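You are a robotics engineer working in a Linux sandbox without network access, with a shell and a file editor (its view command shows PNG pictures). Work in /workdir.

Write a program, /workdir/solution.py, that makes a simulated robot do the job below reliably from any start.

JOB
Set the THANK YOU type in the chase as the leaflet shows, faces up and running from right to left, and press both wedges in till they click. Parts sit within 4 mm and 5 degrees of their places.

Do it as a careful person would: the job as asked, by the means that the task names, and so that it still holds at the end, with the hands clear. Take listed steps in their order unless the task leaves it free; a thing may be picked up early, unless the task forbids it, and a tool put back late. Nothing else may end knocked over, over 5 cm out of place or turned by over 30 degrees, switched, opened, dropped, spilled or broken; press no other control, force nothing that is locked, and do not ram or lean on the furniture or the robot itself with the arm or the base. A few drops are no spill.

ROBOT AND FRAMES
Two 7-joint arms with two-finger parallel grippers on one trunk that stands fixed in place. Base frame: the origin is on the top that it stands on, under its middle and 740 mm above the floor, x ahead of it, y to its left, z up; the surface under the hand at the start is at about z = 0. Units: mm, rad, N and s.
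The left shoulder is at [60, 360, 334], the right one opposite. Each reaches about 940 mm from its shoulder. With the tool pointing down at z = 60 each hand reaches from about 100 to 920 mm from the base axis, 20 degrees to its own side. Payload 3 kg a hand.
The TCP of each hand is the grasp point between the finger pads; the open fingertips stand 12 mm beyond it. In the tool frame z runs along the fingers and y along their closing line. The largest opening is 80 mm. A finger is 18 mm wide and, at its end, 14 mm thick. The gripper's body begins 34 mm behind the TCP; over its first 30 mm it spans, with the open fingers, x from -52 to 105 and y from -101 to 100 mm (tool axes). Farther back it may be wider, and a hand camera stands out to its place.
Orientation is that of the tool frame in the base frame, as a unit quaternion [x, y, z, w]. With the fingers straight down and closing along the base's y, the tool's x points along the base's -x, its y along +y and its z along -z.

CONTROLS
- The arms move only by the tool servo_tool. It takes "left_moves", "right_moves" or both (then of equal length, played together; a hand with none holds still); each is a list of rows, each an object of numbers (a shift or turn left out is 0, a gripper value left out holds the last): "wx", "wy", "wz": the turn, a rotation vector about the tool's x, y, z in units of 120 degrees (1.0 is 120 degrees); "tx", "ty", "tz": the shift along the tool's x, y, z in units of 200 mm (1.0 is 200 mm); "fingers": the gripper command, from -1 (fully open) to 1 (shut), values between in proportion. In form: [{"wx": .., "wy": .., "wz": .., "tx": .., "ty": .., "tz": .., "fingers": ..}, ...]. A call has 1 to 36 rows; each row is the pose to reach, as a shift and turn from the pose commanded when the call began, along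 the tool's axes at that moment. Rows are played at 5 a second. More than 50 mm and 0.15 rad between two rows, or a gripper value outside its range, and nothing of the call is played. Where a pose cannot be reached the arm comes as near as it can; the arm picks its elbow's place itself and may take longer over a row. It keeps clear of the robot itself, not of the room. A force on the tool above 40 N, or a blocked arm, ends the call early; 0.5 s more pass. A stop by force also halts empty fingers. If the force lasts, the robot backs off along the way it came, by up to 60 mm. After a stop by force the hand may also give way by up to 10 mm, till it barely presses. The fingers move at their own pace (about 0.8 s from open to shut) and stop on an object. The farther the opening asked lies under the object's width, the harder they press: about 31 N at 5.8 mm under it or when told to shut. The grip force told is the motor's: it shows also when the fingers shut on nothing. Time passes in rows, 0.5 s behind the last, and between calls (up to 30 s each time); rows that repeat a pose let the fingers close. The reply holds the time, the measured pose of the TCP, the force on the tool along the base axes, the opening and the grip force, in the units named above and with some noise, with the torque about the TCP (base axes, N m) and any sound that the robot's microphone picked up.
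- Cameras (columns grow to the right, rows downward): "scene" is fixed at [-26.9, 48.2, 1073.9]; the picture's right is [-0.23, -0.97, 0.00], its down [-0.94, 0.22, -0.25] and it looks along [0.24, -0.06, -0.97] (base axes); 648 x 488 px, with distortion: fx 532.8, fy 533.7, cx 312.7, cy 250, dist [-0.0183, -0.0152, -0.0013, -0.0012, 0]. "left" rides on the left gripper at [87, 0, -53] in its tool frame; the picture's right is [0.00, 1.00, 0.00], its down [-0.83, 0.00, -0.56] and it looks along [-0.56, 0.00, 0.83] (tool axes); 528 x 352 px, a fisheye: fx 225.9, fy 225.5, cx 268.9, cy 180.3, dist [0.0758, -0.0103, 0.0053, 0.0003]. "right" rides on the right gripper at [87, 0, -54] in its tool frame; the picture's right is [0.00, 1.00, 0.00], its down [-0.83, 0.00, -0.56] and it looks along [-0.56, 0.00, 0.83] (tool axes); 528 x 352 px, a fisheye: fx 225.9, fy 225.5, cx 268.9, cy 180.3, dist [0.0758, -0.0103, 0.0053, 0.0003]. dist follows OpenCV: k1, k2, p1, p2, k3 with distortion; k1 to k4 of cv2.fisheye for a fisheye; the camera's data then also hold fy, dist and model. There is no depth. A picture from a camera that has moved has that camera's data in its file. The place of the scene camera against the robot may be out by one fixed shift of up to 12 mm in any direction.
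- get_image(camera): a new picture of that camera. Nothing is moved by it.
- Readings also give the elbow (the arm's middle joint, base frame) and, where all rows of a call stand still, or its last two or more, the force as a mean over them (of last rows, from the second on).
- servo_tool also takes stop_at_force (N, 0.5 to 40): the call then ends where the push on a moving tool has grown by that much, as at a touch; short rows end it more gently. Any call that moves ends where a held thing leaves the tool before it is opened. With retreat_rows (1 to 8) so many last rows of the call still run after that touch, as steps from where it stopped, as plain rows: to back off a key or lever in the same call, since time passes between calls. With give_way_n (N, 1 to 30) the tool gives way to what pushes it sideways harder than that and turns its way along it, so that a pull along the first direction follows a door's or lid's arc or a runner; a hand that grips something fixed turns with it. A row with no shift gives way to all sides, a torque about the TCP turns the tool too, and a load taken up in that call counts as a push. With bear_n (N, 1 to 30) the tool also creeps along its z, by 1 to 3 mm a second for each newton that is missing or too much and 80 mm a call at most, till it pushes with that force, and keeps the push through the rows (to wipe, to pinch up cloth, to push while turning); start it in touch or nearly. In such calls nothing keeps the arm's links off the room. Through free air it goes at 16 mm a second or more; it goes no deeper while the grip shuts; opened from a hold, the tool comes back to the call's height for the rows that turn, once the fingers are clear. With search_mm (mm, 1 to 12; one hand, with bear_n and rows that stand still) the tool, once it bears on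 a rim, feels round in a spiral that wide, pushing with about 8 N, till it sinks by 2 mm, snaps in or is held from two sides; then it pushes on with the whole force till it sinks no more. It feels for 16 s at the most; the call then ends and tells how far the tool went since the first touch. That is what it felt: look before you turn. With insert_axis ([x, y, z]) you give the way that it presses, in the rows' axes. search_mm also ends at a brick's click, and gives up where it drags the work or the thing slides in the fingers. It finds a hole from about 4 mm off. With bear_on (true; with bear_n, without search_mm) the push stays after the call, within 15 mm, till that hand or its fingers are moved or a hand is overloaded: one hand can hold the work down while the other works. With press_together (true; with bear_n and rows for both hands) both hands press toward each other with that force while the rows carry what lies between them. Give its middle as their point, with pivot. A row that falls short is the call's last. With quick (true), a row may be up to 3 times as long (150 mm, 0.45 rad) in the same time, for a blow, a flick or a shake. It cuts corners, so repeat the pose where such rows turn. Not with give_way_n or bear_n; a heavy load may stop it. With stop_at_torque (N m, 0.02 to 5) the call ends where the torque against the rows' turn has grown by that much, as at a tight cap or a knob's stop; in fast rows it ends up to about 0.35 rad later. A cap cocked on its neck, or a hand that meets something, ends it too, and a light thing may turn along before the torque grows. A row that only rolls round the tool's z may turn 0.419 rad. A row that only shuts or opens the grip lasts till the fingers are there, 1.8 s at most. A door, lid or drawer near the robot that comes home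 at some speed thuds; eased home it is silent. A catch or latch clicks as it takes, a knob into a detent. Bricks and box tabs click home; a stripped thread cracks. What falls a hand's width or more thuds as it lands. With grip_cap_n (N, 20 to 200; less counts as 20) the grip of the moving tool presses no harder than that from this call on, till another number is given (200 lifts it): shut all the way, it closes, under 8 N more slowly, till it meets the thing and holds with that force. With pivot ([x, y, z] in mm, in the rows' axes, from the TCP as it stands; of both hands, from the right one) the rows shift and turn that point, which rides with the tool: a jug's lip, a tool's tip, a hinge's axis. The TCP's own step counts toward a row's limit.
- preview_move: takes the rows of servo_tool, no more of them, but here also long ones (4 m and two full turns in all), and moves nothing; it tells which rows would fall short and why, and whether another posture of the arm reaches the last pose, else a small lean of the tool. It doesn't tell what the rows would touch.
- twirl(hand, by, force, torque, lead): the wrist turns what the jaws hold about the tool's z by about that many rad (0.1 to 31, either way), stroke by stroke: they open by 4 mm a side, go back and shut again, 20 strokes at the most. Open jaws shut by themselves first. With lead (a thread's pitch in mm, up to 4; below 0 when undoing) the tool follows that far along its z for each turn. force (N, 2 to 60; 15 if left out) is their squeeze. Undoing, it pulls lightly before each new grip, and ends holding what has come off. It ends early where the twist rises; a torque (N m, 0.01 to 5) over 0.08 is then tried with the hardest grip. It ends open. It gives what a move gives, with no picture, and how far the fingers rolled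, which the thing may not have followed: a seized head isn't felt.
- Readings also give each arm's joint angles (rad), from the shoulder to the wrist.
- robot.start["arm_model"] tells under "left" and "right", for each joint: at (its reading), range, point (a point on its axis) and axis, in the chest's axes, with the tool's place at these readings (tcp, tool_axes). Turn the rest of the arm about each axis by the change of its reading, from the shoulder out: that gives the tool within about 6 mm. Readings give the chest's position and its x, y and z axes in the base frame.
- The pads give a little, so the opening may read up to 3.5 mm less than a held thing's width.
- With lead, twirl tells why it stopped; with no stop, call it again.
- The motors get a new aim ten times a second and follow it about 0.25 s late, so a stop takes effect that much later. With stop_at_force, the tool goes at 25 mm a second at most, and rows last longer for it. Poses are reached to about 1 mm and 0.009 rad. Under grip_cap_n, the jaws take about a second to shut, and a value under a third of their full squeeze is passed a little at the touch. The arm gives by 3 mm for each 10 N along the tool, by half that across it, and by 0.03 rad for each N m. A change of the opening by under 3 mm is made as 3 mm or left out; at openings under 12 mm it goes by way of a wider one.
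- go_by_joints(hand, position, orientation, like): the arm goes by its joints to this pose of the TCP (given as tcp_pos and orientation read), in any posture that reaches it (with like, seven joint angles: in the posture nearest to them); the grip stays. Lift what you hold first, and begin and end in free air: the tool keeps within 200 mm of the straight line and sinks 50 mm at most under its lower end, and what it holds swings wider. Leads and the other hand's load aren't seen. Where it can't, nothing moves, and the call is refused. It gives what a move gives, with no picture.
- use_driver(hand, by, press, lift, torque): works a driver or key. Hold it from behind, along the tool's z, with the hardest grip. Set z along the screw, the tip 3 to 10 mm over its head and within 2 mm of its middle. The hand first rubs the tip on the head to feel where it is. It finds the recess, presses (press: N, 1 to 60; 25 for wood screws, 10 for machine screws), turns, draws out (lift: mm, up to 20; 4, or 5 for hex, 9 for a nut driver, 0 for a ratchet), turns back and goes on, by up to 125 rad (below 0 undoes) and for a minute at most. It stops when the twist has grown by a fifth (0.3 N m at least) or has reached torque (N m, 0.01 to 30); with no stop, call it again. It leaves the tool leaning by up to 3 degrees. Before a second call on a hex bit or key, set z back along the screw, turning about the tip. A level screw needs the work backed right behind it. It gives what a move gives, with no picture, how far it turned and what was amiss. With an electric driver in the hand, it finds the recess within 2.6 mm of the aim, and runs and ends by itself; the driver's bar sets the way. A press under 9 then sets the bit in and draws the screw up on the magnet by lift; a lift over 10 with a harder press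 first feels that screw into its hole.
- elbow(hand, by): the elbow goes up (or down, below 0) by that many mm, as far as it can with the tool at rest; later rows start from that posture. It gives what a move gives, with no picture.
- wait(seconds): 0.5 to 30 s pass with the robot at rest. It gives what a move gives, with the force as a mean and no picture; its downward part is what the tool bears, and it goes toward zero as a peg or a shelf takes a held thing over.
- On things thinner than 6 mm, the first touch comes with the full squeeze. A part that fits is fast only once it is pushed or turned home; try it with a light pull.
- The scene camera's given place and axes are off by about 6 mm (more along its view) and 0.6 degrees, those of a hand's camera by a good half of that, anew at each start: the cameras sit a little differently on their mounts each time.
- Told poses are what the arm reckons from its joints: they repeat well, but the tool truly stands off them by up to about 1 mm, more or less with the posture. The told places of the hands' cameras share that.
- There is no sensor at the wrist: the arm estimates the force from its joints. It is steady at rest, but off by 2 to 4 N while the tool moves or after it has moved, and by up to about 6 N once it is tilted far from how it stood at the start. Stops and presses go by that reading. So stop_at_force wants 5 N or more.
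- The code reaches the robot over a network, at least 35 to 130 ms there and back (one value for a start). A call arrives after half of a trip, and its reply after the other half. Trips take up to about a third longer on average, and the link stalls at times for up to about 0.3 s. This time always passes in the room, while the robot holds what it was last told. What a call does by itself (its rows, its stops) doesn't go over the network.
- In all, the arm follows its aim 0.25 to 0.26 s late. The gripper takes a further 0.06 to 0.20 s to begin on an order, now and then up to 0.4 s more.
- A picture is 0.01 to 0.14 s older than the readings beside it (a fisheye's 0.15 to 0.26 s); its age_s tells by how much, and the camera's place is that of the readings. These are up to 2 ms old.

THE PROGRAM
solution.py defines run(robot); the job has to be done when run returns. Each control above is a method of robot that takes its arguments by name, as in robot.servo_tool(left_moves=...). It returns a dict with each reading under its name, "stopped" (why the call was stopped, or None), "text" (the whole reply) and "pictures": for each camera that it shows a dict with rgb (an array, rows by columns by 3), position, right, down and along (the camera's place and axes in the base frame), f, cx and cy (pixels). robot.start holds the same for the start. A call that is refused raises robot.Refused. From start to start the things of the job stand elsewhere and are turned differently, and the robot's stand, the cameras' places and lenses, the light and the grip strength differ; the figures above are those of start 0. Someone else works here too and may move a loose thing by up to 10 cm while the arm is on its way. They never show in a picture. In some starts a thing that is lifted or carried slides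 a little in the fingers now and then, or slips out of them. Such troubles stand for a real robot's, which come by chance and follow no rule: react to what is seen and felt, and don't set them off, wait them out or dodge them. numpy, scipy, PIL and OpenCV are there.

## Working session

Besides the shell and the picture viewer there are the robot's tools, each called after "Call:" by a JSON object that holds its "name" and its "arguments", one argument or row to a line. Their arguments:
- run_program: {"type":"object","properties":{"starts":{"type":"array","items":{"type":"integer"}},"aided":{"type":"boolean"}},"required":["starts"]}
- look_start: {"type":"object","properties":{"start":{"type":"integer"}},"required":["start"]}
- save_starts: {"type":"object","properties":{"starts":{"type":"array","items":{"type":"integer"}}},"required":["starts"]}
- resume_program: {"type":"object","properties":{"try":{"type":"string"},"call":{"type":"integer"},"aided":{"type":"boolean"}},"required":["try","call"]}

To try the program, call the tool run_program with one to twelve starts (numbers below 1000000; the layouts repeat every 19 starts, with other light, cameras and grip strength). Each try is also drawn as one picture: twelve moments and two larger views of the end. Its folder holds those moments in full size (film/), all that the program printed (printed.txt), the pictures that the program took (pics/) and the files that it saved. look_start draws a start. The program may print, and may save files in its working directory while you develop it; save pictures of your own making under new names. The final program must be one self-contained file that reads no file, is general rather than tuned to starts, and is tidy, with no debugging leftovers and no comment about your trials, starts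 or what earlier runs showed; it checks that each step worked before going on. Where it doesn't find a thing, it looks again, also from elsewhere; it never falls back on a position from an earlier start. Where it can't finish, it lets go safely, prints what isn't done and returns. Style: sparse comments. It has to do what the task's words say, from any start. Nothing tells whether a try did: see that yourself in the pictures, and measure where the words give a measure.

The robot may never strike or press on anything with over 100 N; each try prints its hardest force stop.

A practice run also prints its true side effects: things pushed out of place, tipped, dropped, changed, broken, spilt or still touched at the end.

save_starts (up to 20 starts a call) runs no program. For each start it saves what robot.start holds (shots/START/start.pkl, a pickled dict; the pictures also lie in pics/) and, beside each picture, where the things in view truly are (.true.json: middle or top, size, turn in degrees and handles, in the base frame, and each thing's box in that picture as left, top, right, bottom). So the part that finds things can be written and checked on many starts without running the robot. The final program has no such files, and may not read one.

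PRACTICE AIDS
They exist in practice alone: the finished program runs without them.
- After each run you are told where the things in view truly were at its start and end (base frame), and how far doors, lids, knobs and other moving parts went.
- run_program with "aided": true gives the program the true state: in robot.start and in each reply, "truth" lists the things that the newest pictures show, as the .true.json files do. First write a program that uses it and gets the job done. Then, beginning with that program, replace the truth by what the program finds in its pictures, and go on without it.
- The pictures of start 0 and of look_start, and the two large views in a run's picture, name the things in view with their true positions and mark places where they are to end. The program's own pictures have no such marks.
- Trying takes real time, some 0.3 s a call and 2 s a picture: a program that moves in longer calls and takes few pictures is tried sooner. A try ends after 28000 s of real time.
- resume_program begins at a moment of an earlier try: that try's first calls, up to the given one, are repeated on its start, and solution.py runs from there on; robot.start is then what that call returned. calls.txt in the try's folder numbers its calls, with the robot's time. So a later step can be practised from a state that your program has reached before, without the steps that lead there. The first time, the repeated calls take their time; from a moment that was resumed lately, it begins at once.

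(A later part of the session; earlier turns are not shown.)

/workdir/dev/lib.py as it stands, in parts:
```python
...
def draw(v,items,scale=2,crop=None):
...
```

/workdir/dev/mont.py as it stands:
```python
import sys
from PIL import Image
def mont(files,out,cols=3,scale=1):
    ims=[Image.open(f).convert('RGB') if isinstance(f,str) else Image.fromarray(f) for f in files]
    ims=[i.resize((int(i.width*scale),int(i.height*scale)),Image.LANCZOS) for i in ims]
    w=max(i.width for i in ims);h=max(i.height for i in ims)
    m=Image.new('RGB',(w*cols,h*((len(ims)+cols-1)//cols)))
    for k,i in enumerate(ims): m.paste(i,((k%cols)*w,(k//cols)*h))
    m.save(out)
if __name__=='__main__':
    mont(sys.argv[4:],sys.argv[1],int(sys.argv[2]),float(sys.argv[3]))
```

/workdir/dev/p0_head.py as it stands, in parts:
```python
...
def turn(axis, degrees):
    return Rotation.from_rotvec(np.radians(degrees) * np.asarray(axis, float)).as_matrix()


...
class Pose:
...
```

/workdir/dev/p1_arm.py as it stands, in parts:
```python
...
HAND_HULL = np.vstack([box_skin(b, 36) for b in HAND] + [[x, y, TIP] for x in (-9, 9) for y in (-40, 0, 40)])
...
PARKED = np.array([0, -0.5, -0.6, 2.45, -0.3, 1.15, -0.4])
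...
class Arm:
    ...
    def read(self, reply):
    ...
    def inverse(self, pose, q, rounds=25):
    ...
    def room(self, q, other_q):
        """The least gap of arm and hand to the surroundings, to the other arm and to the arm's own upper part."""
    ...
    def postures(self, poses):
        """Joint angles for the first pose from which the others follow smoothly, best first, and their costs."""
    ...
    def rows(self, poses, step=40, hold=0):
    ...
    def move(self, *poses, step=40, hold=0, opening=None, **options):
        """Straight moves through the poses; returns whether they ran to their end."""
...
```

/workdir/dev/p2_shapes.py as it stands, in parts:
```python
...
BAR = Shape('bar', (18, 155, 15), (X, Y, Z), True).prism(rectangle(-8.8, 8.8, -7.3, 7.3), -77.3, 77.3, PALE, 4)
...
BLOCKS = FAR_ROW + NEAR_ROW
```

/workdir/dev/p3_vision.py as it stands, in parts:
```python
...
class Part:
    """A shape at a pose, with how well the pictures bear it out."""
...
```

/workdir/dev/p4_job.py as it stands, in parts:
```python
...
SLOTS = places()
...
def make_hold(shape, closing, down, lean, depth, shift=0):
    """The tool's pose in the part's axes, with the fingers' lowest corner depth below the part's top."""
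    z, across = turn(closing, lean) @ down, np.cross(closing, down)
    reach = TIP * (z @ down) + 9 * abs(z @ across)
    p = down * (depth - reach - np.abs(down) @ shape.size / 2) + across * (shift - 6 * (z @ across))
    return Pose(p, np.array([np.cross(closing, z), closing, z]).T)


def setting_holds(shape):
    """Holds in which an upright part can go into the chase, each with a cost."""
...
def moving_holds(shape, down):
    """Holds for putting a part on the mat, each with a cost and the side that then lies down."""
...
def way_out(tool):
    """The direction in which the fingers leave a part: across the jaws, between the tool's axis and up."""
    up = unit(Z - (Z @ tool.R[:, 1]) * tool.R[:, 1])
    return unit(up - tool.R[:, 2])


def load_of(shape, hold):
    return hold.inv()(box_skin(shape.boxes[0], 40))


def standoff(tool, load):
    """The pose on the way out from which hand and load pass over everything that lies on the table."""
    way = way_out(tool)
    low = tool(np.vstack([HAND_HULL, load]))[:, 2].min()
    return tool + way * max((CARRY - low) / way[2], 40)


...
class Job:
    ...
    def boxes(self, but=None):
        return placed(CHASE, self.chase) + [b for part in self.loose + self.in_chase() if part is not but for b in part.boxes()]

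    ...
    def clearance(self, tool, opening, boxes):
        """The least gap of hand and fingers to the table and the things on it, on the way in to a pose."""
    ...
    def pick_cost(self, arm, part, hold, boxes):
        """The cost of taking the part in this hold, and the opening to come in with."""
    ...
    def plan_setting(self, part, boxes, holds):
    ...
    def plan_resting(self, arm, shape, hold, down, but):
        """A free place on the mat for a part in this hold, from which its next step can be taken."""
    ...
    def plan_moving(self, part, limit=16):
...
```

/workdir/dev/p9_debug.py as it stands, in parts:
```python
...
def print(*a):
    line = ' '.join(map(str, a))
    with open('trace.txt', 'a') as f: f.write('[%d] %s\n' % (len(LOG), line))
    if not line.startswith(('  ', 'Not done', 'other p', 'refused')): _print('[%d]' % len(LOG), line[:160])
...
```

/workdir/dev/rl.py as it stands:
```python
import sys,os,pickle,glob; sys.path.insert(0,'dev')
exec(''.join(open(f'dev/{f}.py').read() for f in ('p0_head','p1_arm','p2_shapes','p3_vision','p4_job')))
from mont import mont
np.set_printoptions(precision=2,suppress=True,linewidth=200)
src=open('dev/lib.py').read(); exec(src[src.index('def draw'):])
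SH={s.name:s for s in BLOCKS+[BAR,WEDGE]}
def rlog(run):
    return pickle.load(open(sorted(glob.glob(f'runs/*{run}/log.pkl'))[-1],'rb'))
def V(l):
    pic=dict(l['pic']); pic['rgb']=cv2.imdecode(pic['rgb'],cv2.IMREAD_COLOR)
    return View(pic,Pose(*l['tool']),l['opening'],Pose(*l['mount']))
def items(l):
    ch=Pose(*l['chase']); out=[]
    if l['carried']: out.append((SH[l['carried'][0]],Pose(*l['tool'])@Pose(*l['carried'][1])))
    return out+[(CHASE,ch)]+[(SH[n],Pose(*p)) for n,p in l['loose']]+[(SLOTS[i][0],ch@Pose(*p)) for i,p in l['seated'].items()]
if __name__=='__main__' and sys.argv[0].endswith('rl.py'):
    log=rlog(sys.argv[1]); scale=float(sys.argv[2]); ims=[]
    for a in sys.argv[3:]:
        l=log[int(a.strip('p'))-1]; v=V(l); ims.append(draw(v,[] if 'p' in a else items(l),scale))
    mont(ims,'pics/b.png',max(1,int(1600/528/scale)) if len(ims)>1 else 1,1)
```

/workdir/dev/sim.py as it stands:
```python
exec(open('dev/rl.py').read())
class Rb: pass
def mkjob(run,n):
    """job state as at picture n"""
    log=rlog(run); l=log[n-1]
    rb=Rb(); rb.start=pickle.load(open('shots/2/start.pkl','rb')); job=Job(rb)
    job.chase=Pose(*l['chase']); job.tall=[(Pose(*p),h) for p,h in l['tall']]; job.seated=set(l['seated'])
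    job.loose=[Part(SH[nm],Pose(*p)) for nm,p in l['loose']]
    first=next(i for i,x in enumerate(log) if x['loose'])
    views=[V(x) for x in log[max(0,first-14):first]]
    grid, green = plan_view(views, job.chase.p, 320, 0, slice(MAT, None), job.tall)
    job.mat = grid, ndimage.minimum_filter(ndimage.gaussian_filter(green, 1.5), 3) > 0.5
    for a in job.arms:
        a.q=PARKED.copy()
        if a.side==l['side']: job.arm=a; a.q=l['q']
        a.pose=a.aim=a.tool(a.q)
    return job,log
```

Call:
{"name": "run_program", "arguments": {
  "starts": [10,11,13,14],
  "aided": true
}}

```text
start 10: the program ran to its end; ended at 1069 s after 528 calls; force stops 0; side effects: none; picture: runs/023_start10/film.png
truly, at the start (base frame, mm): letter t block middle [488.0, 181.0, 15.0], turned 14.0 degrees; letter h block middle [417.0, 46.0, 20.0], turned -45.0 degrees; letter a block middle [460.0, 249.0, 20.0], turned 13.0 degrees; letter n block middle [426.0, 128.0, 20.0], turned -90.0 degrees; letter k block middle [194.0, 342.0, 12.0], turned 68.0 degrees; spacer bar middle [436.0, -373.0, 14.0], turned 77.0 degrees; heart ornament middle [350.0, 128.0, 20.0], turned -90.0 degrees; letter y block middle [426.0, 194.0, 20.0], turned -90.0 degrees; letter o block middle [350.0, 62.0, 20.0], turned -90.0 degrees; letter u block middle [168.0, 86.0, 12.0], turned -162.0 degrees; flower ornament middle [191.0, 209.0, 12.0], turned 14.0 degrees; spacer bar middle [334.0, -366.0, 16.0], turned -79.0 degrees; locking wedge middle [247.0, -257.0, 12.0], turned 125.0 degrees; locking wedge middle [272.0, -392.0, 16.0], turned -177.0 degrees; type leaflet middle [591.0, -210.0, 133.0], turned -87.0 degrees; type board middle [350.0, 160.0, 4.0], turned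 -90.0 degrees
truly, at the end (base frame, mm): letter t block middle [387.0, -184.0, 19.0], turned -90.0 degrees; letter h block middle [387.0, -153.0, 19.0], turned -90.0 degrees; letter a block middle [387.0, -121.0, 19.0], turned -90.0 degrees; letter n block middle [387.0, -90.0, 19.0], turned -90.0 degrees; letter k block middle [387.0, -59.0, 19.0], turned -90.0 degrees; spacer bar middle [300.0, -120.0, 15.0], turned -90.0 degrees; heart ornament middle [329.0, -179.0, 19.0], turned -90.0 degrees; letter y block middle [329.0, -146.0, 19.0], turned -90.0 degrees; letter o block middle [329.0, -118.0, 19.0], turned -90.0 degrees; letter u block middle [329.0, -92.0, 19.0], turned -90.0 degrees; flower ornament middle [329.0, -61.0, 19.0], turned 90.0 degrees; spacer bar middle [358.0, -120.0, 15.0], turned 90.0 degrees; locking wedge middle [281.0, -162.0, 24.0], turned -90.0 degrees; locking wedge middle [282.0, -78.0, 24.0], turned -91.0 degrees; furniture board middle [329.0, -367.0, 4.0], turned -79.0 degrees
[52] Setback: the chase is not where it was
[96] Setback: the chase is not where it was
[140] end: seated 14 clicked 2 time 1069 cpu 170

start 11: the program ran to its end; ended at 1042 s after 492 calls; force stops 0; side effects: none; picture: runs/023_start11/film.png
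truly, at the start (base frame, mm): letter t block middle [484.0, 373.0, 16.0], turned -177.0 degrees; letter h block middle [390.0, 166.0, 18.0], turned -67.0 degrees; letter a block middle [426.0, 410.0, 20.0], turned -90.0 degrees; letter n block middle [475.0, 304.0, 19.0], turned -72.0 degrees; letter k block middle [184.0, 378.0, 12.0], turned 19.0 degrees; spacer bar middle [453.0, -285.0, 13.0], turned -83.0 degrees; heart ornament middle [350.0, 278.0, 20.0], turned -90.0 degrees; letter y block middle [359.0, 465.0, 15.0], turned 109.0 degrees; letter o block middle [458.0, 208.0, 20.0], turned 95.0 degrees; letter u block middle [180.0, 284.0, 12.0], turned -104.0 degrees; flower ornament middle [182.0, 465.0, 12.0], turned 62.0 degrees; spacer bar middle [365.0, -295.0, 16.0], turned -86.0 degrees; locking wedge middle [246.0, -111.0, 13.0], turned 156.0 degrees; locking wedge middle [297.0, -287.0, 16.0], turned -29.0 degrees; type leaflet middle [610.0, 30.0, 133.0], turned -90.0 degrees; type chase middle [340.0, 30.0, 10.0], turned -90.0 degrees
truly, at the end (base frame, mm): letter t block middle [387.0, -34.0, 19.0], turned -90.0 degrees; letter h block middle [387.0, -3.0, 19.0], turned -90.0 degrees; letter a block middle [387.0, 29.0, 19.0], turned -90.0 degrees; letter n block middle [387.0, 60.0, 19.0], turned -90.0 degrees; letter k block middle [387.0, 92.0, 19.0], turned -90.0 degrees; spacer bar middle [300.0, 30.0, 15.0], turned -90.0 degrees; heart ornament middle [329.0, -30.0, 19.0], turned -90.0 degrees; letter y block middle [329.0, 4.0, 19.0], turned -90.0 degrees; letter o block middle [329.0, 31.0, 19.0], turned 90.0 degrees; letter u block middle [329.0, 58.0, 19.0], turned -90.0 degrees; flower ornament middle [329.0, 89.0, 19.0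], turned -90.0 degrees; spacer bar middle [358.0, 30.0, 15.0], turned -90.0 degrees; locking wedge middle [281.0, -12.0, 24.0], turned -89.0 degrees; locking wedge middle [281.0, 72.0, 24.0], turned 90.0 degrees
[126] end: seated 14 clicked 2 time 1042 cpu 145

start 13: the program ran to its end; ended at 539 s after 235 calls; force stops 0; side effects: none; picture: runs/023_start13/film.png
truly, at the start (base frame, mm): letter t block middle [448.0, 242.0, 20.0], turned -142.0 degrees; letter h block middle [418.0, 158.0, 20.0], turned -107.0 degrees; letter a block middle [424.0, 402.0, 20.0], turned -17.0 degrees; letter n block middle [485.0, 295.0, 16.0], turned 99.0 degrees; letter k block middle [174.0, 395.0, 12.0], turned 165.0 degrees; spacer bar middle [406.0, -356.0, 16.0], turned -65.0 degrees; heart ornament middle [345.0, 240.0, 20.0], turned -90.0 degrees; letter y block middle [421.0, 306.0, 20.0], turned -90.0 degrees; letter o block middle [344.0, 174.0, 20.0], turned -90.0 degrees; letter u block middle [170.0, 191.0, 12.0], turned 111.0 degrees; flower ornament middle [171.0, 291.0, 12.0], turned -2.0 degrees; spacer bar middle [270.0, -384.0, 14.0], turned 20.0 degrees; locking wedge middle [261.0, -195.0, 16.0], turned 1.0 degrees; locking wedge middle [241.0, -264.0, 12.0], turned 7.0 degrees; type leaflet middle [611.0, -92.0, 133.0], turned -91.0 degrees; type board middle [345.0, 272.0, 4.0], turned -90.0 degrees
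truly, at the end (base frame, mm): letter t block middle [387.0, -84.0, 19.0], turned -90.0 degrees; letter h block middle [386.0, -53.0, 19.0], turned 90.0 degrees; letter a block middle [386.0, -21.0, 19.0], turned -90.0 degrees; letter n block middle [386.0, 10.0, 19.0], turned -90.0 degrees; letter k block middle [174.0, 395.0, 12.0], turned 165.0 degrees; spacer bar middle [406.0, -356.0, 16.0], turned -65.0 degrees; heart ornament middle [345.0, 240.0, 20.0], turned -90.0 degrees; letter y block middle [421.0, 306.0, 20.0], turned -90.0 degrees; letter o block middle [344.0, 174.0, 20.0], turned -90.0 degrees; letter u block middle [170.0, 191.0, 12.0], turned 111.0 degrees; flower ornament middle [171.0, 291.0, 12.0], turned -2.0 degrees; spacer bar middle [270.0, -384.0, 14.0], turned 20.0 degrees; locking wedge middle [261.0, -195.0, 16.0], turned 1.0 degrees; locking wedge middle [241.0, -264.0, 12.0], turned 7.0 degrees
[47] Setback: the fingers met something on the way to the K
[50] Setback: the fingers met something on the way to the K
[52] Setback: there is no way to take the K
[54] Setback: there is no way to take the K
[56] Setback: there is no way to take the K
[58] Setback: there is no way to take the K
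[60] Setback: there is no way to take the K
[62] Setback: there is no way to take the K
[64] Setback: there is no way to take the K
[66] Setback: there is no way to take the K
[68] Setback: there is no way to take the K
[70] Setback: there is no way to take the K
[72] Setback: there is no way to take the K
[72] end: seated 4 clicked 0 time 538 cpu 204

start 14: the program ran to its end; ended at 699 s after 353 calls; force stops 0; side effects: none; picture: runs/023_start14/film.png
truly, at the start (base frame, mm): letter t block middle [300.0, 144.0, 20.0], turned -90.0 degrees; letter h block middle [224.0, 12.0, 20.0], turned -90.0 degrees; letter a block middle [369.0, 232.0, 20.0], turned 58.0 degrees; letter n block middle [434.0, 195.0, 16.0], turned -170.0 degrees; letter k block middle [131.0, 122.0, 12.0], turned -94.0 degrees; spacer bar middle [327.0, -527.0, 15.0], turned -64.0 degrees; heart ornament middle [300.0, 78.0, 20.0], turned -90.0 degrees; letter y block middle [396.0, 129.0, 20.0], turned -86.0 degrees; letter o block middle [417.0, 23.0, 20.0], turned -52.0 degrees; letter u block middle [126.0, 24.0, 12.0], turned -144.0 degrees; flower ornament middle [133.0, 183.0, 12.0], turned 85.0 degrees; spacer bar middle [244.0, -502.0, 16.0], turned -96.0 degrees; locking wedge middle [223.0, -355.0, 16.0], turned 56.0 degrees; locking wedge middle [190.0, -410.0, 12.0], turned -53.0 degrees; type leaflet middle [560.0, -170.0, 133.0], turned -90.0 degrees; type chase middle [290.0, -170.0, 10.0], turned -90.0 degrees
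truly, at the end (base frame, mm): letter t block middle [337.0, -235.0, 19.0], turned -90.0 degrees; letter h block middle [337.0, -204.0, 19.0], turned -90.0 degrees; letter a block middle [337.0, -171.0, 19.0], turned -90.0 degrees; letter n block middle [337.0, -140.0, 19.0], turned -90.0 degrees; letter k block middle [337.0, -109.0, 19.0], turned -90.0 degrees; spacer bar middle [371.0, -349.0, 16.0], turned 12.0 degrees; heart ornament middle [279.0, -229.0, 19.0], turned -90.0 degrees; letter y block middle [279.0, -196.0, 19.0], turned -90.0 degrees; letter o block middle [279.0, -168.0, 19.0], turned -90.0 degrees; letter u block middle [279.0, -142.0, 19.0], turned -90.0 degrees; flower ornament middle [279.0, -111.0, 19.0], turned -90.0 degrees; spacer bar middle [308.0, -170.0, 15.0], turned 90.0 degrees; locking wedge middle [223.0, -355.0, 16.0], turned 56.0 degrees; locking wedge middle [190.0, -410.0, 12.0], turned -53.0 degrees; furniture board middle [300.0, -420.0, 4.0], turned -90.0 degrees
[82] Setback: the flower did not go down into its place
[86] no look from there: no free way for the right arm
[94] Setback: no free way for the right arm
[94] Setback: there is no room to put the bar down
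[94] Setback: there is no room to put the bar down
[94] Setback: there is no room to put the bar down
[94] Setback: there is no room to put the bar down
[94] Setback: there is no room to put the bar down
[94] Setback: there is no room to put the bar down
[94] Setback: there is no room to put the bar down
[94] Setback: there is no room to put the bar down
[94] Setback: there is no room to put the bar down
[94] Setback: there is no room to put the bar down
[94] Setback: there is no room to put the bar down
[94] Setback: there is no room to put the bar down
[94] Setback: there is no room to put the bar down
[94] Setback: there is no room to put the bar down
[94] Setback: there is no room to put the bar down
[94] end: seated 11 clicked 0 time 698 cpu 120
```

```bash
cd /workdir; echo == 13; grep -v "chase \[" runs/023_start13/trace.txt | cut -c1-200 | awk '/\[4[3-9]\]|\[5[0-4]\]/'; echo == 14; cut -c1-200 runs/023_start14/trace.txt | awk '/\[7[89]\]|\[8[0-9]\]|\[9[0-4]\]/' | uniq | head -40; echo == 10;  cut -c1-200 runs/023_start10/trace.txt | awk '/\[5[0-9]\]|\[6[0-2]\]|\[9[4-9]\]|\[10[0-2]\]/'; grep -c "other post" runs/023*/trace.txt;  grep -c "refused" runs/023*/trace.txt; grep FORCE runs/023*/trace.txt | cut -c1-200
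```

```text
== 13
[43]       in hand [ 0.4  0.  -0.8  0.2 -0.2 -0.1] 1.00 0.41
[43]       seat [-0.2 -0.1 -0.1] None [1.1 0.4 1.8]
[44]       sits N [-0.6  1.1  0.4  0.2 -0.4  0.3] 0.75 0.73 0.73
[46]     seen K [174.2 395.   11.5] yaw 164 tilt 0 0.79 0.66 rival 0.29 2 | true letter k block [ 0.2 -0.  -0.5] yaw 165 tilt 0
[46]     K set 9.0 move
[47]       pre-grasp [-0.3  1.2  0.3] 0.84 0.66
[47] Setback: the fingers met something on the way to the K
[49]     seen K [174.3 394.5  11.6] yaw 164 tilt 2 0.76 0.70 rival 0.31 2 | true letter k block [ 0.3 -0.5 -0.4] yaw 165 tilt 0
[49]     K set 9.0 move
[50]       pre-grasp [-0.2  1.2  0.6] 0.84 0.68
[50] Setback: the fingers met something on the way to the K
[52]     seen K [174.2 394.6  11.5] yaw 164 tilt 0 0.78 0.66 rival 0.29 2 | true letter k block [ 0.2 -0.4 -0.5] yaw 165 tilt 0
[52]     K set 9.0 
[52] Setback: there is no way to take the K
[54]     seen K [173.9 394.7  11.5] yaw 165 tilt 0 0.75 0.63 rival 0.31 2 | true letter k block [-0.1 -0.3 -0.5] yaw 165 tilt 0
[54]     K set 9.0 
[54] Setback: there is no way to take the K
== 14
[78]       chase [ 0.1 -0.1 -0.3 -0.1] 0.59
[78]       sits U [-1.6  1.6  0.2 -0.5 -0.  -1.2] 0.50 0.58 0.72
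[80]     seen flower [133.5 184.3  12.4] yaw 85 tilt 0 0.88 0.80 rival 0.52 2 | true flower ornament [0.5 1.3 0.4] yaw 85 tilt 0
[80]     flower set 2.4 
[81]       pre-grasp [-0.7 -0.   0.5] 0.86 0.79
[82]       in hand [ 0.  -0.   5.  -0.  -0.1  0. ] 0.91 0.17
[82]       chase [-0.4  0.1 -0.3  0.4] 0.57
[82]       seat [-5.8  0.2  7.6] stopped in row 15 (right hand): the force on the tool changed by as much as was asked; the commanded pose now lies on the row's line, as far along as the tool got [-0.
[82] Setback: the flower did not go down into its place
[83]       in hand [ 0.3 -0.7 -4.1 -0.1  0.5 -0.1] 1.00 0.54
[83]       put down [ 0.3  0.3 -0.2] None
[86] no look from there: no free way for the right arm
[86]       chase [ 0.2  0.4 -0.3  0.2] 0.64
[86]       sits T [ 0.5 -0.4 -0.2 -0.5 -1.2  0.5] 0.80 0.50 0.85
[86]       sits H [ 0.5 -0.2 -0.2 -0.8 -1.1  0.1] 0.77 0.50 0.81
[86]       sits A [ 0.1  0.   0.4  0.1 -0.4 -0.3] 0.84 0.54 0.85
[86]       sits N [ 0.2  0.9 -0.   1.2 -0.6 -0.2] 0.76 0.55 0.82
[86]       sits K [ 0.   0.9  0.5  0.7 -0.1  0.1] 0.73 0.53 0.79
[86]       sits bar [-1.3 -0.1  0.1  0.1 -0.7  0.5] 0.99 0.74 0.70
[86]       sits heart [-0.6 -0.2  0.4  0.  -0.   0. ] 0.79 0.65 0.70
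[86]       sits Y [-0.9 -0.1 -0.2 -1.4 -0.4  0.2] 0.85 0.58 0.88
[86]       sits O [-0.9  0.3  0.3  0.5 -0.9  0.9] 0.79 0.61 0.87
[86]       sits U [-1.7  1.7 -0.   0.7  1.2 -0.3] 0.66 0.54 0.83
[86]       sits flower [-2.1 -0.5 -0.7 -0.  -0.5  0.3] -0.79 0.06 0.70
[86]   audit [0, 1, 2, 3, 4, 5, 6, 7, 8, 9] wedge(222,-354) wedge(190,-409) bar(327,-525) flower(163,-40)
[88]     seen flower [164.1 -39.   11.5] yaw 45 tilt 0 0.85 0.81 rival 0.50 2 | true flower ornament [ 0.1  1.  -0.5] yaw -135 tilt 0
[88]     flower set 2.6 
[89]       pre-grasp [-0.3 -0.   0.2] 0.83 0.71
[90]       in hand [ 0.1 -0.2 -0.2  0.1 -0.3 -0.2] 1.00 0.58
[90]       chase [ 0.4 -0.4 -0.1  0.1] 0.57
[90]       seat [-0.4  0.2  0.3] None [-0.9  1.2  1.3]
[91]       chase [-0.   0.2 -0.3 -0. ] 0.57
[91]       sits flower [-0.5  0.9 -0.3  0.5  0.4  0.1] 0.85 0.74 0.70
[93]     seen bar [ 326.9 -525.9   14.3] yaw -63 tilt 5 0.99 0.77 rival 0.74 2 | true spacer bar [-0.1  1.1 -0.7] yaw -64 tilt 6
[93]     bar set 5.2 
[94]       pre-grasp [ 0.5 -0.1  0. ] 1.00 0.61
[94] refused right [-0.6 -0.2 -0.1  2.9  0.1  0.6 -2.7] [-0.8  0.   1.1  2.9 -0.7 -0.1 -2.9] [ 337.7 -551.9  155.4] [ 398. -167.  123.] it found no way there; nothing moved
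[94] refused right [-0.6 -0.2 -0.1  2.9  0.1  0.6 -2.7] [ 2.1 -0.6 -1.6  2.9 -1.3  0.6 -3. ] [ 337.7 -551.9  155.4] [ 251. -145.   81.] it found no way there; nothing moved
[94] refused right [-0.6 -0.2 -0.1  2.9  0.1  0.6 -2.7] [ 2.1 -0.5 -1.6  2.9 -1.3  0.5 -3. ] [ 337.7 -551.9  155.4] [ 251. -145.   81.] it found no way there; nothing moved
[94] refused right [ 0.7 -0.6 -0.8  2.9 -0.6  0.8 -2.9] [ 2.1 -0.5 -1.6  2.9 -1.3  0.5 -3. ] [ 393.4 -343.2  201. ] [ 251. -145.   81.] it found no way there; nothing moved
== 10
[50]     seen K [ 179.8 -152.5   12. ] yaw 134 tilt 0 0.79 0.65 rival 0.29 2 | true letter k block [0.8 0.5 0. ] yaw 135 tilt 0
[50]     K set 0.1 
[51]       pre-grasp [ 0.1  0.1 -0.6] 0.73 0.62
[52]       in hand [-0.3  0.5 -0.2 -0.1 -0.2  0.1] 1.00 0.39
[52] Setback: the chase is not where it was
[53]       in hand [ 0.1 -0.7 -0.3 -0.1  1.   0. ] 1.00 0.63
[53]       put down [ 0.  -1.   1.1] stopped in row 18 (left hand): the force on the tool changed by as much as was asked; the commanded pose now lies on the row's line, as far along as the tool got
[57]       chase [-0.3 -0.5 -0.2 -0. ] 0.68
[57]       sits T [ 0.1 -0.3  0.2 -1.2 -0.2 -0. ] 0.79 0.47 0.85
[57]       sits H [-0.4  0.2  0.7 -0.2  0.3 -0.6] 0.78 0.50 0.79
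[57]       sits A [ 0.   0.4  0.7  0.1  0.3 -0.5] 0.80 0.53 0.85
[57]       sits N [-0.   0.7  0.5 -0.5  0.5 -0.3] 0.67 0.55 0.78
[57]       sits K [ 0.6 -2.2 -0.2  0.1  0.2 -1. ] -0.15 0.04 -0.05
[57]   audit [0, 1, 2, 3] heart(350,128) wedge(246,-257) flower(191,209) wedge(272,-391) bar(436,-372) bar(334,-365) U(168,85) O(350,62) Y(426,194) K(180,-184)
[59]     seen K [ 181.1 -183.8   12. ] yaw 89 tilt 0 0.73 0.64 rival 0.32 2 | true letter k block [1.1 0.2 0. ] yaw 90 tilt 0
[59]     K set 0.8 
[60]       pre-grasp [-0.4  0.1  0.4] 0.63 0.51
[61]       in hand [-0.  -0.3 -0.7 -0.1  0.5  0.1] 1.00 0.40
[61]       chase [ 0.3 -1.   0.4  0. ] 0.68
[61]       seat [-0.1  0.2 -0.6] None [ 0.   0.3 -0.3]
[62]       chase [-0.1  0.   0.1 -0. ] 0.73
[62]       sits K [-0.1  0.5  0.5 -1.1  0.3  0. ] 0.70 0.65 0.79
[94]       pre-grasp [ 0.8 -0.3  0.5] 0.83 0.67
[95]       in hand [ 0.2  0.2 -0.3  0.   0.2  0. ] 1.00 0.42
[95]       chase [ 0.2 -0.9  0.3  0.1] 0.34
[95]       seat [-0.2 -0.3  0.3] None [ 0.9 -0.1 -1.1]
[96] Setback: the chase is not where it was
[100]       chase [ 0.   0.2 -0.2  0. ] 0.66
[100]       sits T [-0.  -0.3  0.5 -1.5 -0.5 -0.5] 0.79 0.49 0.85
[100]       sits H [-0.1  0.3  1.  -0.8 -0.4 -0.7] 0.74 0.44 0.81
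[100]       sits A [-0.1  0.4  0.8 -0.3  0.1 -0.2] 0.78 0.53 0.85
[100]       sits N [-0.1  0.4  0.8 -1.   0.2 -0.4] 0.66 0.48 0.81
[100]       sits K [-0.1  0.3  0.7 -1.   0.5 -0.2] 0.64 0.50 0.79
[100]       sits bar [-0.1 -1.6 -0.9  0.4 -0.7 -0.1] 0.95 0.67 0.70
[100]       sits heart [-0.7  0.1  0.8 -0.1  0.1  0.1] 0.80 0.68 0.70
[100]       sits Y [-0.5  0.1  0.4 -1.  -0.  -0.1] 0.81 0.46 0.87
[100]       sits O [-0.3  0.   0.8 -1.2  0.1 -0.3] 0.75 0.60 0.84
[100]       sits U [-1.7  0.3  0.7 -0.9  0.5 -0.1] 0.70 0.57 0.82
[100]       sits flower [-0.7  0.8  0.3 -0.2  0.8 -0.2] 0.81 0.66 0.70
[100]   audit [0, 1, 2, 3, 4, 5, 6, 7, 8, 9, 10] wedge(246,-257) wedge(272,-391) bar(436,-372) wedge(296,-385)
[102]     seen bar [ 436.6 -372.7   13.8] yaw 77 tilt 9 0.96 0.74 rival 0.85 2 | true spacer bar [ 0.6  0.3 -0.2] yaw 77 tilt 10
[102]     bar set 9.0 move
runs/023_start10/trace.txt:1
runs/023_start11/trace.txt:0
runs/023_start13/trace.txt:0
runs/023_start14/trace.txt:1
runs/023_start10/trace.txt:0
runs/023_start11/trace.txt:0
runs/023_start13/trace.txt:0
runs/023_start14/trace.txt:6
```

```bash
cd /workdir; cut -c1-200 runs/023_start14/trace.txt | grep "^\[94\]" | uniq | head -12;  grep -v "chase \[" runs/023_start10/trace.txt | cut -c1-150 | awk '/\[4[3-9]\]|\[10[2-9]\]|\[11[0-9]\]/'; python3 - <<'E'
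exec(open('dev/rl.py').read())
ims=[]
for run,ns in (('023_start10',(52,95,96)),('023_start14',(82,94)),('023_start13',(47,))):
    log=rlog(run)
    for n in ns: ims.append(draw(V(log[n-1]),items(log[n-1]),1.2)); print(log[n-1]['q'])
mont(ims,'pics/b.png',3,1)
E
```

```text
[94]       pre-grasp [ 0.5 -0.1  0. ] 1.00 0.61
[94] refused right [-0.6 -0.2 -0.1  2.9  0.1  0.6 -2.7] [-0.8  0.   1.1  2.9 -0.7 -0.1 -2.9] [ 337.7 -551.9  155.4] [ 398. -167.  123.] it found no way there; nothing moved
[94] refused right [-0.6 -0.2 -0.1  2.9  0.1  0.6 -2.7] [ 2.1 -0.6 -1.6  2.9 -1.3  0.6 -3. ] [ 337.7 -551.9  155.4] [ 251. -145.   81.] it found no way there; nothing moved
[94] refused right [-0.6 -0.2 -0.1  2.9  0.1  0.6 -2.7] [ 2.1 -0.5 -1.6  2.9 -1.3  0.5 -3. ] [ 337.7 -551.9  155.4] [ 251. -145.   81.] it found no way there; nothing moved
[94] refused right [ 0.7 -0.6 -0.8  2.9 -0.6  0.8 -2.9] [ 2.1 -0.5 -1.6  2.9 -1.3  0.5 -3. ] [ 393.4 -343.2  201. ] [ 251. -145.   81.] it found no way there; nothing moved
[94] Setback: no free way for the right arm
[94] Setback: there is no room to put the bar down
[94] Not done: the bar is not set.
[94] Not done: the wedge is not set.
[94] end: seated 11 clicked 0 time 698 cpu 120
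[43]       in hand [-0.1  0.5  0.1 -0.1 -0.   0.1] 1.00 0.44
[43]       seat [ 0.1  0.2 -0.1] None [-1.1  0.2 -0.3]
[44]       sits N [-0.1  0.   0.3  0.5 -0.  -0.3] 0.66 0.60 0.77
[46]     seen K [194.3 342.7  11.5] yaw 67 tilt 0 0.77 0.64 rival 0.27 2 | true letter k block [ 0.3  0.7 -0.5] yaw 68 tilt 0
[46]     K set 9.0 move
[47]       pre-grasp [ 0.5  0.1 -0.1] 0.73 0.56
[48]       in hand [ 0.6  0.2 -0.4 -0.2 -0.1  0.2] 0.00 0.88
[48]       put down [-0.1 -0.2 -0.1] None
[102]     seen bar [ 436.6 -372.7   13.8] yaw 77 tilt 9 0.96 0.74 rival 0.85 2 | true spacer bar [ 0.6  0.3 -0.2] yaw 77 tilt 10
[102]     bar set 9.0 move
[103]       pre-grasp [ 0.  -0.9 -0. ] 1.00 0.55
[104]       in hand [ 0.2  0.3  0.6  0.2 -0.5 -0.1] 0.99 0.94
[104]       put down [ 0.3  0.4 -0. ] None
[106]     seen bar [213.8 -86.2   7.6] yaw -89 tilt 0 0.88 0.84 rival 0.55 2 | true spacer bar [ 0.8  0.8 -0.4] yaw -90 tilt 0
[106]     bar set 0.0 
[107]       pre-grasp [-0.1  0.3 -0.2] 0.66 0.71
[108]       in hand [-0.2  0.5  1.4  0.1  2.2  0.2] 0.58 0.43
[108]       seat [-0.7  0.5 -0.5] None [-0.6 -0.8 -1.4]
[109]       sits bar [-2.5  0.5 -0.2 -0.1  0.  -0.4] 0.70 0.59 0.70
[111]     seen wedge [ 247.3 -257.5   12.5] yaw -54 tilt 90 0.75 0.69 rival 0.83 2 | true locking wedge [ 0.3 -0.5  0.5] yaw 125 tilt 90
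[111]     wedge set 14.0 move
[112]       pre-grasp [ 0.3  0.1 -0. ] 1.00 0.81
[113]       in hand [-0.3  0.  -0.4  0.1  0.3 -0.1] 1.00 0.98
[113]       put down [-0.3  0.6  0.6] stopped in row 19 (left hand): the force on the tool changed by as much as was asked; the commanded pose now lie
[115]     seen wedge [ 147.5 -183.7    7.8] yaw 0 tilt 89 0.94 0.92 rival 0.93 2 | true locking wedge [ 0.5  0.3 -0.2] yaw 180 tilt 90
[115]     wedge set 14.0 move
[116]       pre-grasp [-0.4 -0.2  0.1] 0.70 0.38
[116] other posture [0.6 0.  0.3 2.7 1.4 1.  0.5] [ 0.9  0.  -0.   2.7  1.4  1.   0.5]
[117]       in hand [-0.3  0.4  0.4  0.1  0.3  0. ] 1.00 0.98
[117]       put down [ 0.4 -0.3 -0.4] None
[119]     seen wedge [181.1  40.5  17. ] yaw 45 tilt 0 0.97 0.86 rival 0.84 2 | true locking wedge [ 0.1  0.5 -0. ] yaw -135 tilt 0
[119]     wedge set 1.6 
[ 0.92  0.42 -0.    2.3   0.    0.42 -0.66]
[ 0.99  0.36  0.01  2.41 -0.01  0.37 -0.56]
[ 0.97  0.32  0.02  2.4  -0.02  0.42 -0.56]
[-0.21  0.24  0.99  2.76 -0.75  0.53 -3.23]
[-0.59  0.01 -0.    2.87  0.23  0.34 -2.84]
[ 0.06  0.02 -0.04  2.93 -0.22  1.05 -0.05]
```

View /workdir/pics/b.png

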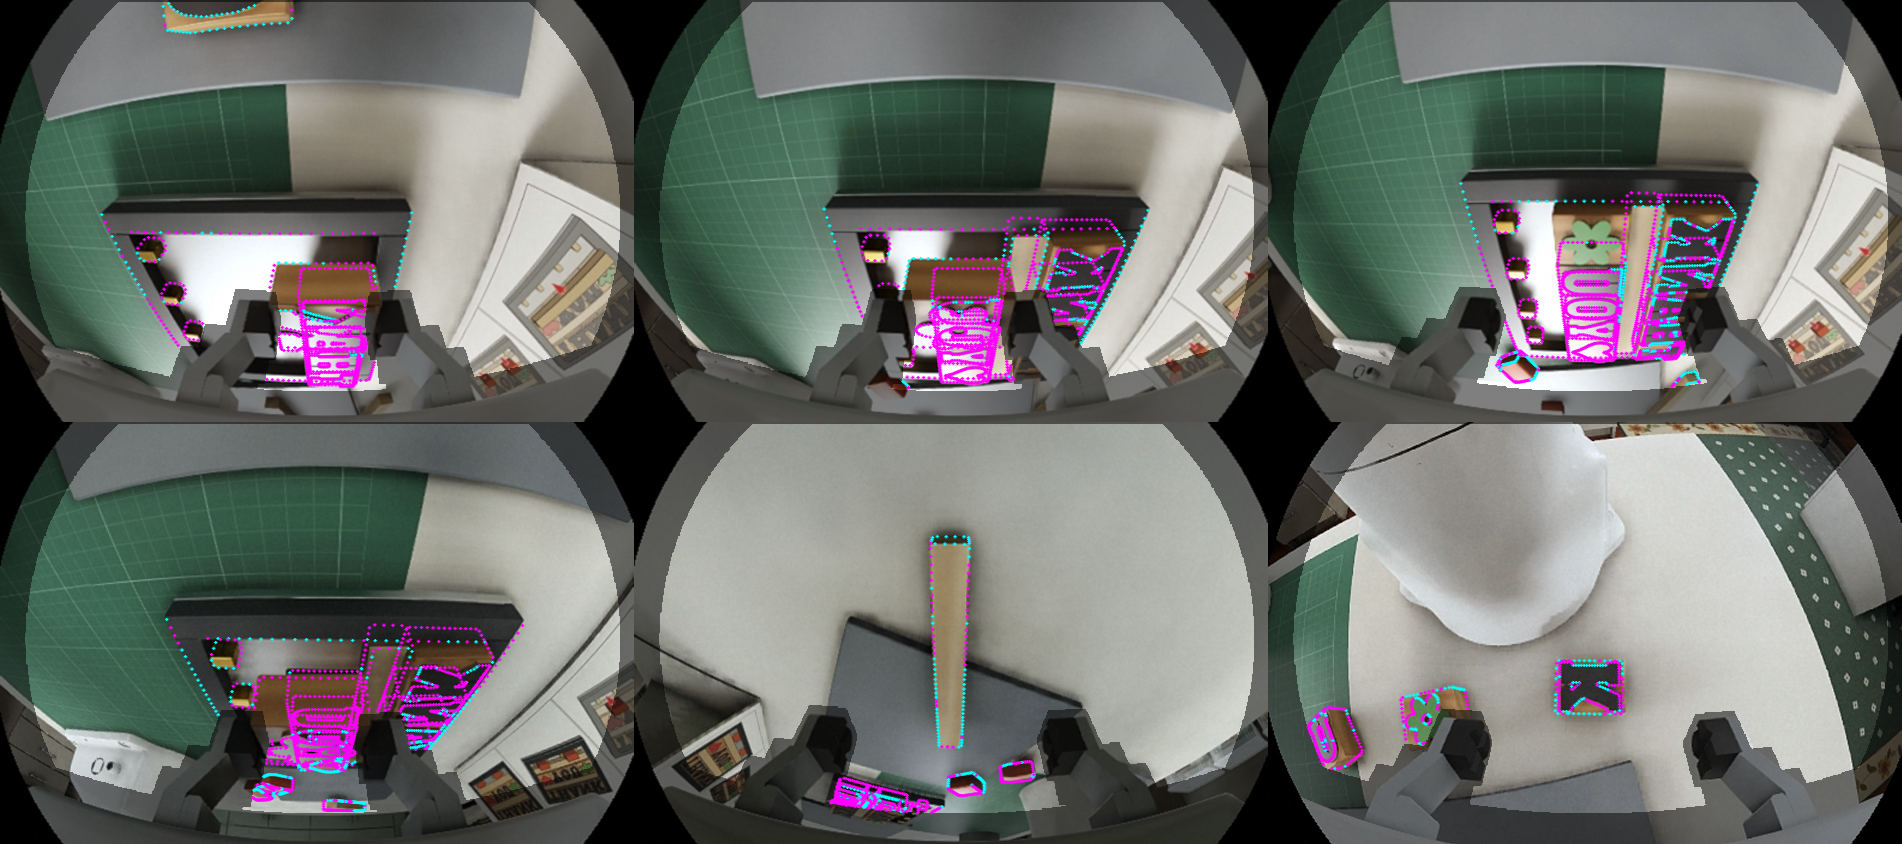

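```bash
cd /workdir; cat > dev/t23.py <<'E'
exec(open('dev/sim.py').read())
job,log=mkjob('023_start14',94)
print(job.arms[0].range.T)
cv2.imwrite('pics/b.png',cv2.resize(np.uint8(job.mat[1][::-1,::-1]*255),None,fx=3,fy=3,interpolation=0))
part=[p for p in job.loose if p.shape is BAR][0]; boxes=job.boxes(part); slot=job.chase@SLOTS[11][1]
poses = [part.pose @ Pose(R=R) for R in BAR.symmetries if (part.pose.R @ R)[2, 2] > 0.7]
for c,hold in setting_holds(BAR)[:2]:
  for pose in poses:
    for arm in job.arms:
        t=slot@hold; q,cs=arm.postures([standoff(t,load_of(BAR,hold)),t]); t0=pose@hold; q0,cs0=arm.postures([standoff(t0,load_of(BAR,hold)),t0])
        print(arm.side,'pick x',t0.R[:,0],'%.1f'%job.pick_cost(arm,Part(BAR,pose),hold,boxes)[0],q0[:1],'seat x',t.R[:,0],cs[:1],q[:1],arm.room(q[:1],PARKED) if len(q) else '')
print(job.plan_moving(part)[0])
E
python3 dev/t23.py; grep -n "" runs/023_start13/calls.txt | sed -n 150,190p | tr '\n' ';'
```

```text
[[-2.86 -1.73 -2.86  0.1  -2.86 -0.58 -3.65]
 [ 2.86  1.73  2.86  3.04  2.86  3.12  2.08]]
left pick x [ 0.44 -0.89 -0.1 ] inf [] seat x [-0.01  1.    0.  ] [0.01] [[ 1.23  0.46 -0.01  2.17  0.01  0.52 -0.34]] [58.53]
right pick x [ 0.44 -0.89 -0.1 ] 1.1 [[-0.56 -0.04  0.01  2.93  0.24  0.33 -2.82]] seat x [-0.01  1.    0.  ] [] [] 
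left pick x [-0.44  0.89  0.1 ] inf [] seat x [-0.01  1.    0.  ] [0.01] [[ 1.23  0.46 -0.01  2.17  0.01  0.52 -0.34]] [58.53]
right pick x [-0.44  0.89  0.1 ] 1.1 [[-0.54 -0.04 -0.01  2.93  0.24  0.33  0.32]] seat x [-0.01  1.    0.  ] [] [] 
left pick x [-0.44  0.89  0.1 ] inf [] seat x [ 0.01 -1.    0.  ] [0.21] [[ 0.99  0.47  0.22  2.16 -0.2   0.53 -3.34]] [81.05]
right pick x [-0.44  0.89  0.1 ] 1.1 [[-0.58 -0.04  0.03  2.93  0.25  0.33  0.32]] seat x [ 0.01 -1.    0.  ] [] [] 
left pick x [ 0.44 -0.89 -0.1 ] inf [] seat x [ 0.01 -1.    0.  ] [0.21] [[ 0.99  0.47  0.22  2.16 -0.2   0.53 -3.34]] [81.05]
right pick x [ 0.44 -0.89 -0.1 ] 1.1 [[-0.56 -0.04  0.01  2.93  0.24  0.33 -2.82]] seat x [ 0.01 -1.    0.  ] [] [] 
6.72910222586626
150:150 288.2 s servo_tool;151:151 289.4 s servo_tool;152:152 292.9 s go_by_joints;153:153 295.2 s go_by_joints;154:154 297.5 s go_by_joints;155:155 297.9 s get_image;156:156 300.5 s go_by_joints;157:157 301.6 s go_by_joints;158:158 302.1 s get_image;159:159 315.6 s go_by_joints;160:160 318.4 s go_by_joints;161:161 321.0 s go_by_joints;162:162 321.4 s get_image;163:163 323.4 s servo_tool;164:164 326.2 s servo_tool;165:165 327.9 s servo_tool;166:166 329.1 s servo_tool;167:167 331.9 s go_by_joints;168:168 334.3 s go_by_joints;169:169 336.6 s go_by_joints;170:170 337.1 s get_image;171:171 339.6 s go_by_joints;172:172 340.7 s go_by_joints;173:173 341.2 s get_image;174:174 355.6 s go_by_joints;175:175 356.7 s go_by_joints;176:176 357.1 s get_image;177:177 359.4 s go_by_joints;178:178 360.7 s go_by_joints;179:179 361.2 s get_image;180:180 375.6 s go_by_joints;181:181 376.9 s go_by_joints;182:182 377.3 s get_image;183:183 379.7 s go_by_joints;184:184 381.0 s go_by_joints;185:185 381.4 s get_image;186:186 394.6 s go_by_joints;187:187 395.7 s go_by_joints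;188:188 396.2 s get_image;189:189 398.7 s go_by_joints;190:190 399.9 s go_by_joints;
```

```bash
cd /workdir; cat > dev/t23.py <<'E'
exec(open('dev/sim.py').read())
job,log=mkjob('023_start14',94)
part=[p for p in job.loose if p.shape is BAR][0]; boxes=job.boxes(part)
c,(arm,hold,op,pose)=job.plan_setting(part,boxes,setting_holds(BAR)); print(c,hold.p,hold.R[:,2])
job.loose.remove(part)
print(job.plan_resting(arm,BAR,hold,-Z,None)[0])
arm.hull=np.vstack([HAND_HULL,load_of(BAR,hold)])
print(job.plan_resting(arm,BAR,hold,-Z,None)[0])
arm.hull=HAND_HULL; job.loose.append(part)
c,m=job.plan_moving(part); print(c,m[0].side,m[1].p,m[1].R[:,2],m[3].p,m[3].R[:,1])
cv2.imwrite('pics/b.png',cv2.resize(np.uint8(job.mat[1][::-1,::-1]*255),None,fx=3,fy=3,interpolation=0))
job,log=mkjob('023_start13',47)
part=[p for p in job.loose if p.shape.name=='K'][0]; boxes=job.boxes(part)
for cost,hold,down in moving_holds(part.shape,-Z):
    t=part.pose@hold
    for arm in job.arms:
        q,cs=arm.postures([standoff(t,load_of(part.shape,hold)),t])
        if len(q): print(arm.side,'%.1f'%cost,t.p,'z',t.R[:,2],'x',t.R[:,0],cs[:1],q[0],arm.inverse(t,q[:1])[0][0],arm.room(q[:1],PARKED),arm.room(arm.inverse(t,q[:1])[0],PARKED),'%.1f'%job.clearance(t,54,boxes))
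E
python3 dev/t23.py
```

```text
5.196241459908992 [ 0. 24. 13.] [ 0.  0. -1.]
12
12
6.72910222586626 right [ 0.    3.44 13.49] [ 0.   -0.57 -0.82] [ 163.13 -200.82    7.5 ] [0. 1. 0.]
left 1.2 [178.65 393.75  21.61] z [-0.74  0.2  -0.64] x [-0.62  0.17  0.77] [3.04] [ 0.06  0.04 -0.04  2.93 -0.22  1.04 -0.05] [ 0.04  0.3  -0.07  2.94 -0.3   0.78  0.01] [35.13] [5.2] 1.0
left 2.0 [184.82 392.06  21.61] z [-0.74  0.2  -0.64] x [-0.62  0.17  0.77] [2.33] [ 0.06  0.05 -0.04  2.91 -0.21  1.05 -0.05] [ 0.05  0.3  -0.07  2.92 -0.29  0.79  0.  ] [41.41] [10.71] 1.0
left 1.2 [178.65 393.75  25.61] z [-0.74  0.2  -0.64] x [-0.62  0.17  0.77] [2.85] [ 0.05  0.02 -0.03  2.93 -0.22  1.06 -0.05] [ 0.03  0.28 -0.06  2.94 -0.3   0.79  0.01] [35.13] [7.57] 5.0
left 2.0 [184.82 392.06  25.61] z [-0.74  0.2  -0.64] x [-0.62  0.17  0.77] [2.12] [ 0.01  0.04  0.01  2.91 -0.21  1.06 -0.05] [-0.    0.28 -0.02  2.93 -0.31  0.81  0.02] [41.41] [13.08] 5.0
left 2.2 [178.65 393.75  31.61] z [-0.74  0.2  -0.64] x [-0.62  0.17  0.77] [2.91] [ 0.05 -0.   -0.03  2.93 -0.21  1.08 -0.06] [ 0.03  0.25 -0.06  2.95 -0.29  0.81  0.  ] [35.13] [7.86] 11.0
left 3.0 [184.82 392.06  31.61] z [-0.74  0.2  -0.64] x [-0.62  0.17  0.77] [2.1] [ 0.01  0.01  0.02  2.91 -0.21  1.09 -0.06] [-0.01  0.25 -0.02  2.93 -0.3   0.83  0.01] [41.41] [14.06] 11.0
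```

View /workdir/pics/b.png

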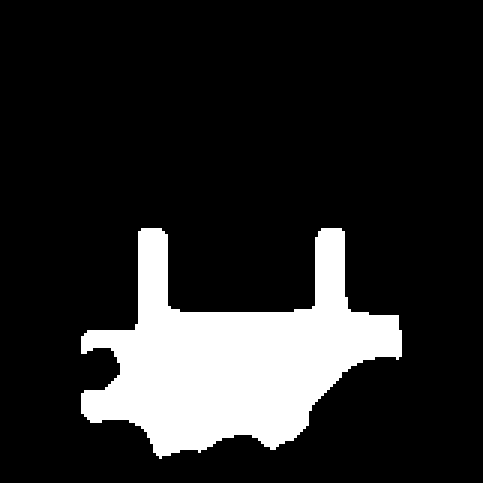

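```bash
cd /workdir; cat > dev/x4.py <<'E'

def run(robot):
    job=Job(robot); arm=job.arms[0]; job.arm=arm
    print(arm.pose.p,arm.pose.R[:,2],arm.q)
    K=BLOCKS[0]; pose=Pose((174.2,395,11.5),turn(Z,165+90))
    def short(r): return str({k:v for k,v in r.items() if k not in('pictures','truth')})[:330]
    for lean,depth,shift in ((50,12,0),(50,12,-6),(50,6,-6),(50,6,-11),(55,12,-6),(55,6,-6),(55,6,-11),(60,10,-6),(60,6,-6),(60,6,-11),(45,6,-11)):
        t=min((pose@make_hold(K,c,-Z,lean,depth,shift) for c in (X,-X)),key=lambda t:t.R[0,2])
        r=robot.preview_move(left_moves=arm.rows([t+20*way_out(t),t],step=(20,4)))
        print(lean,depth,shift,t.p,r['text'][:300])
    t=min((pose@make_hold(K,c,-Z,50,12,-6) for c in (X,-X)),key=lambda t:t.R[0,2])
    arm.move(t+20*way_out(t),t,step=(5,2.2),stop_at_force=8,opening=54); print(arm.pose.p-t.p,arm.reply['text'][:1200])
E
cat dev/p0_head.py dev/p1_arm.py dev/p2_shapes.py dev/p3_vision.py dev/p4_job.py dev/x4.py > solution.py; echo "np.set_printoptions(precision=1,suppress=True)" >> solution.py; python3 -c "import solution"
```

```text
(no output)
```

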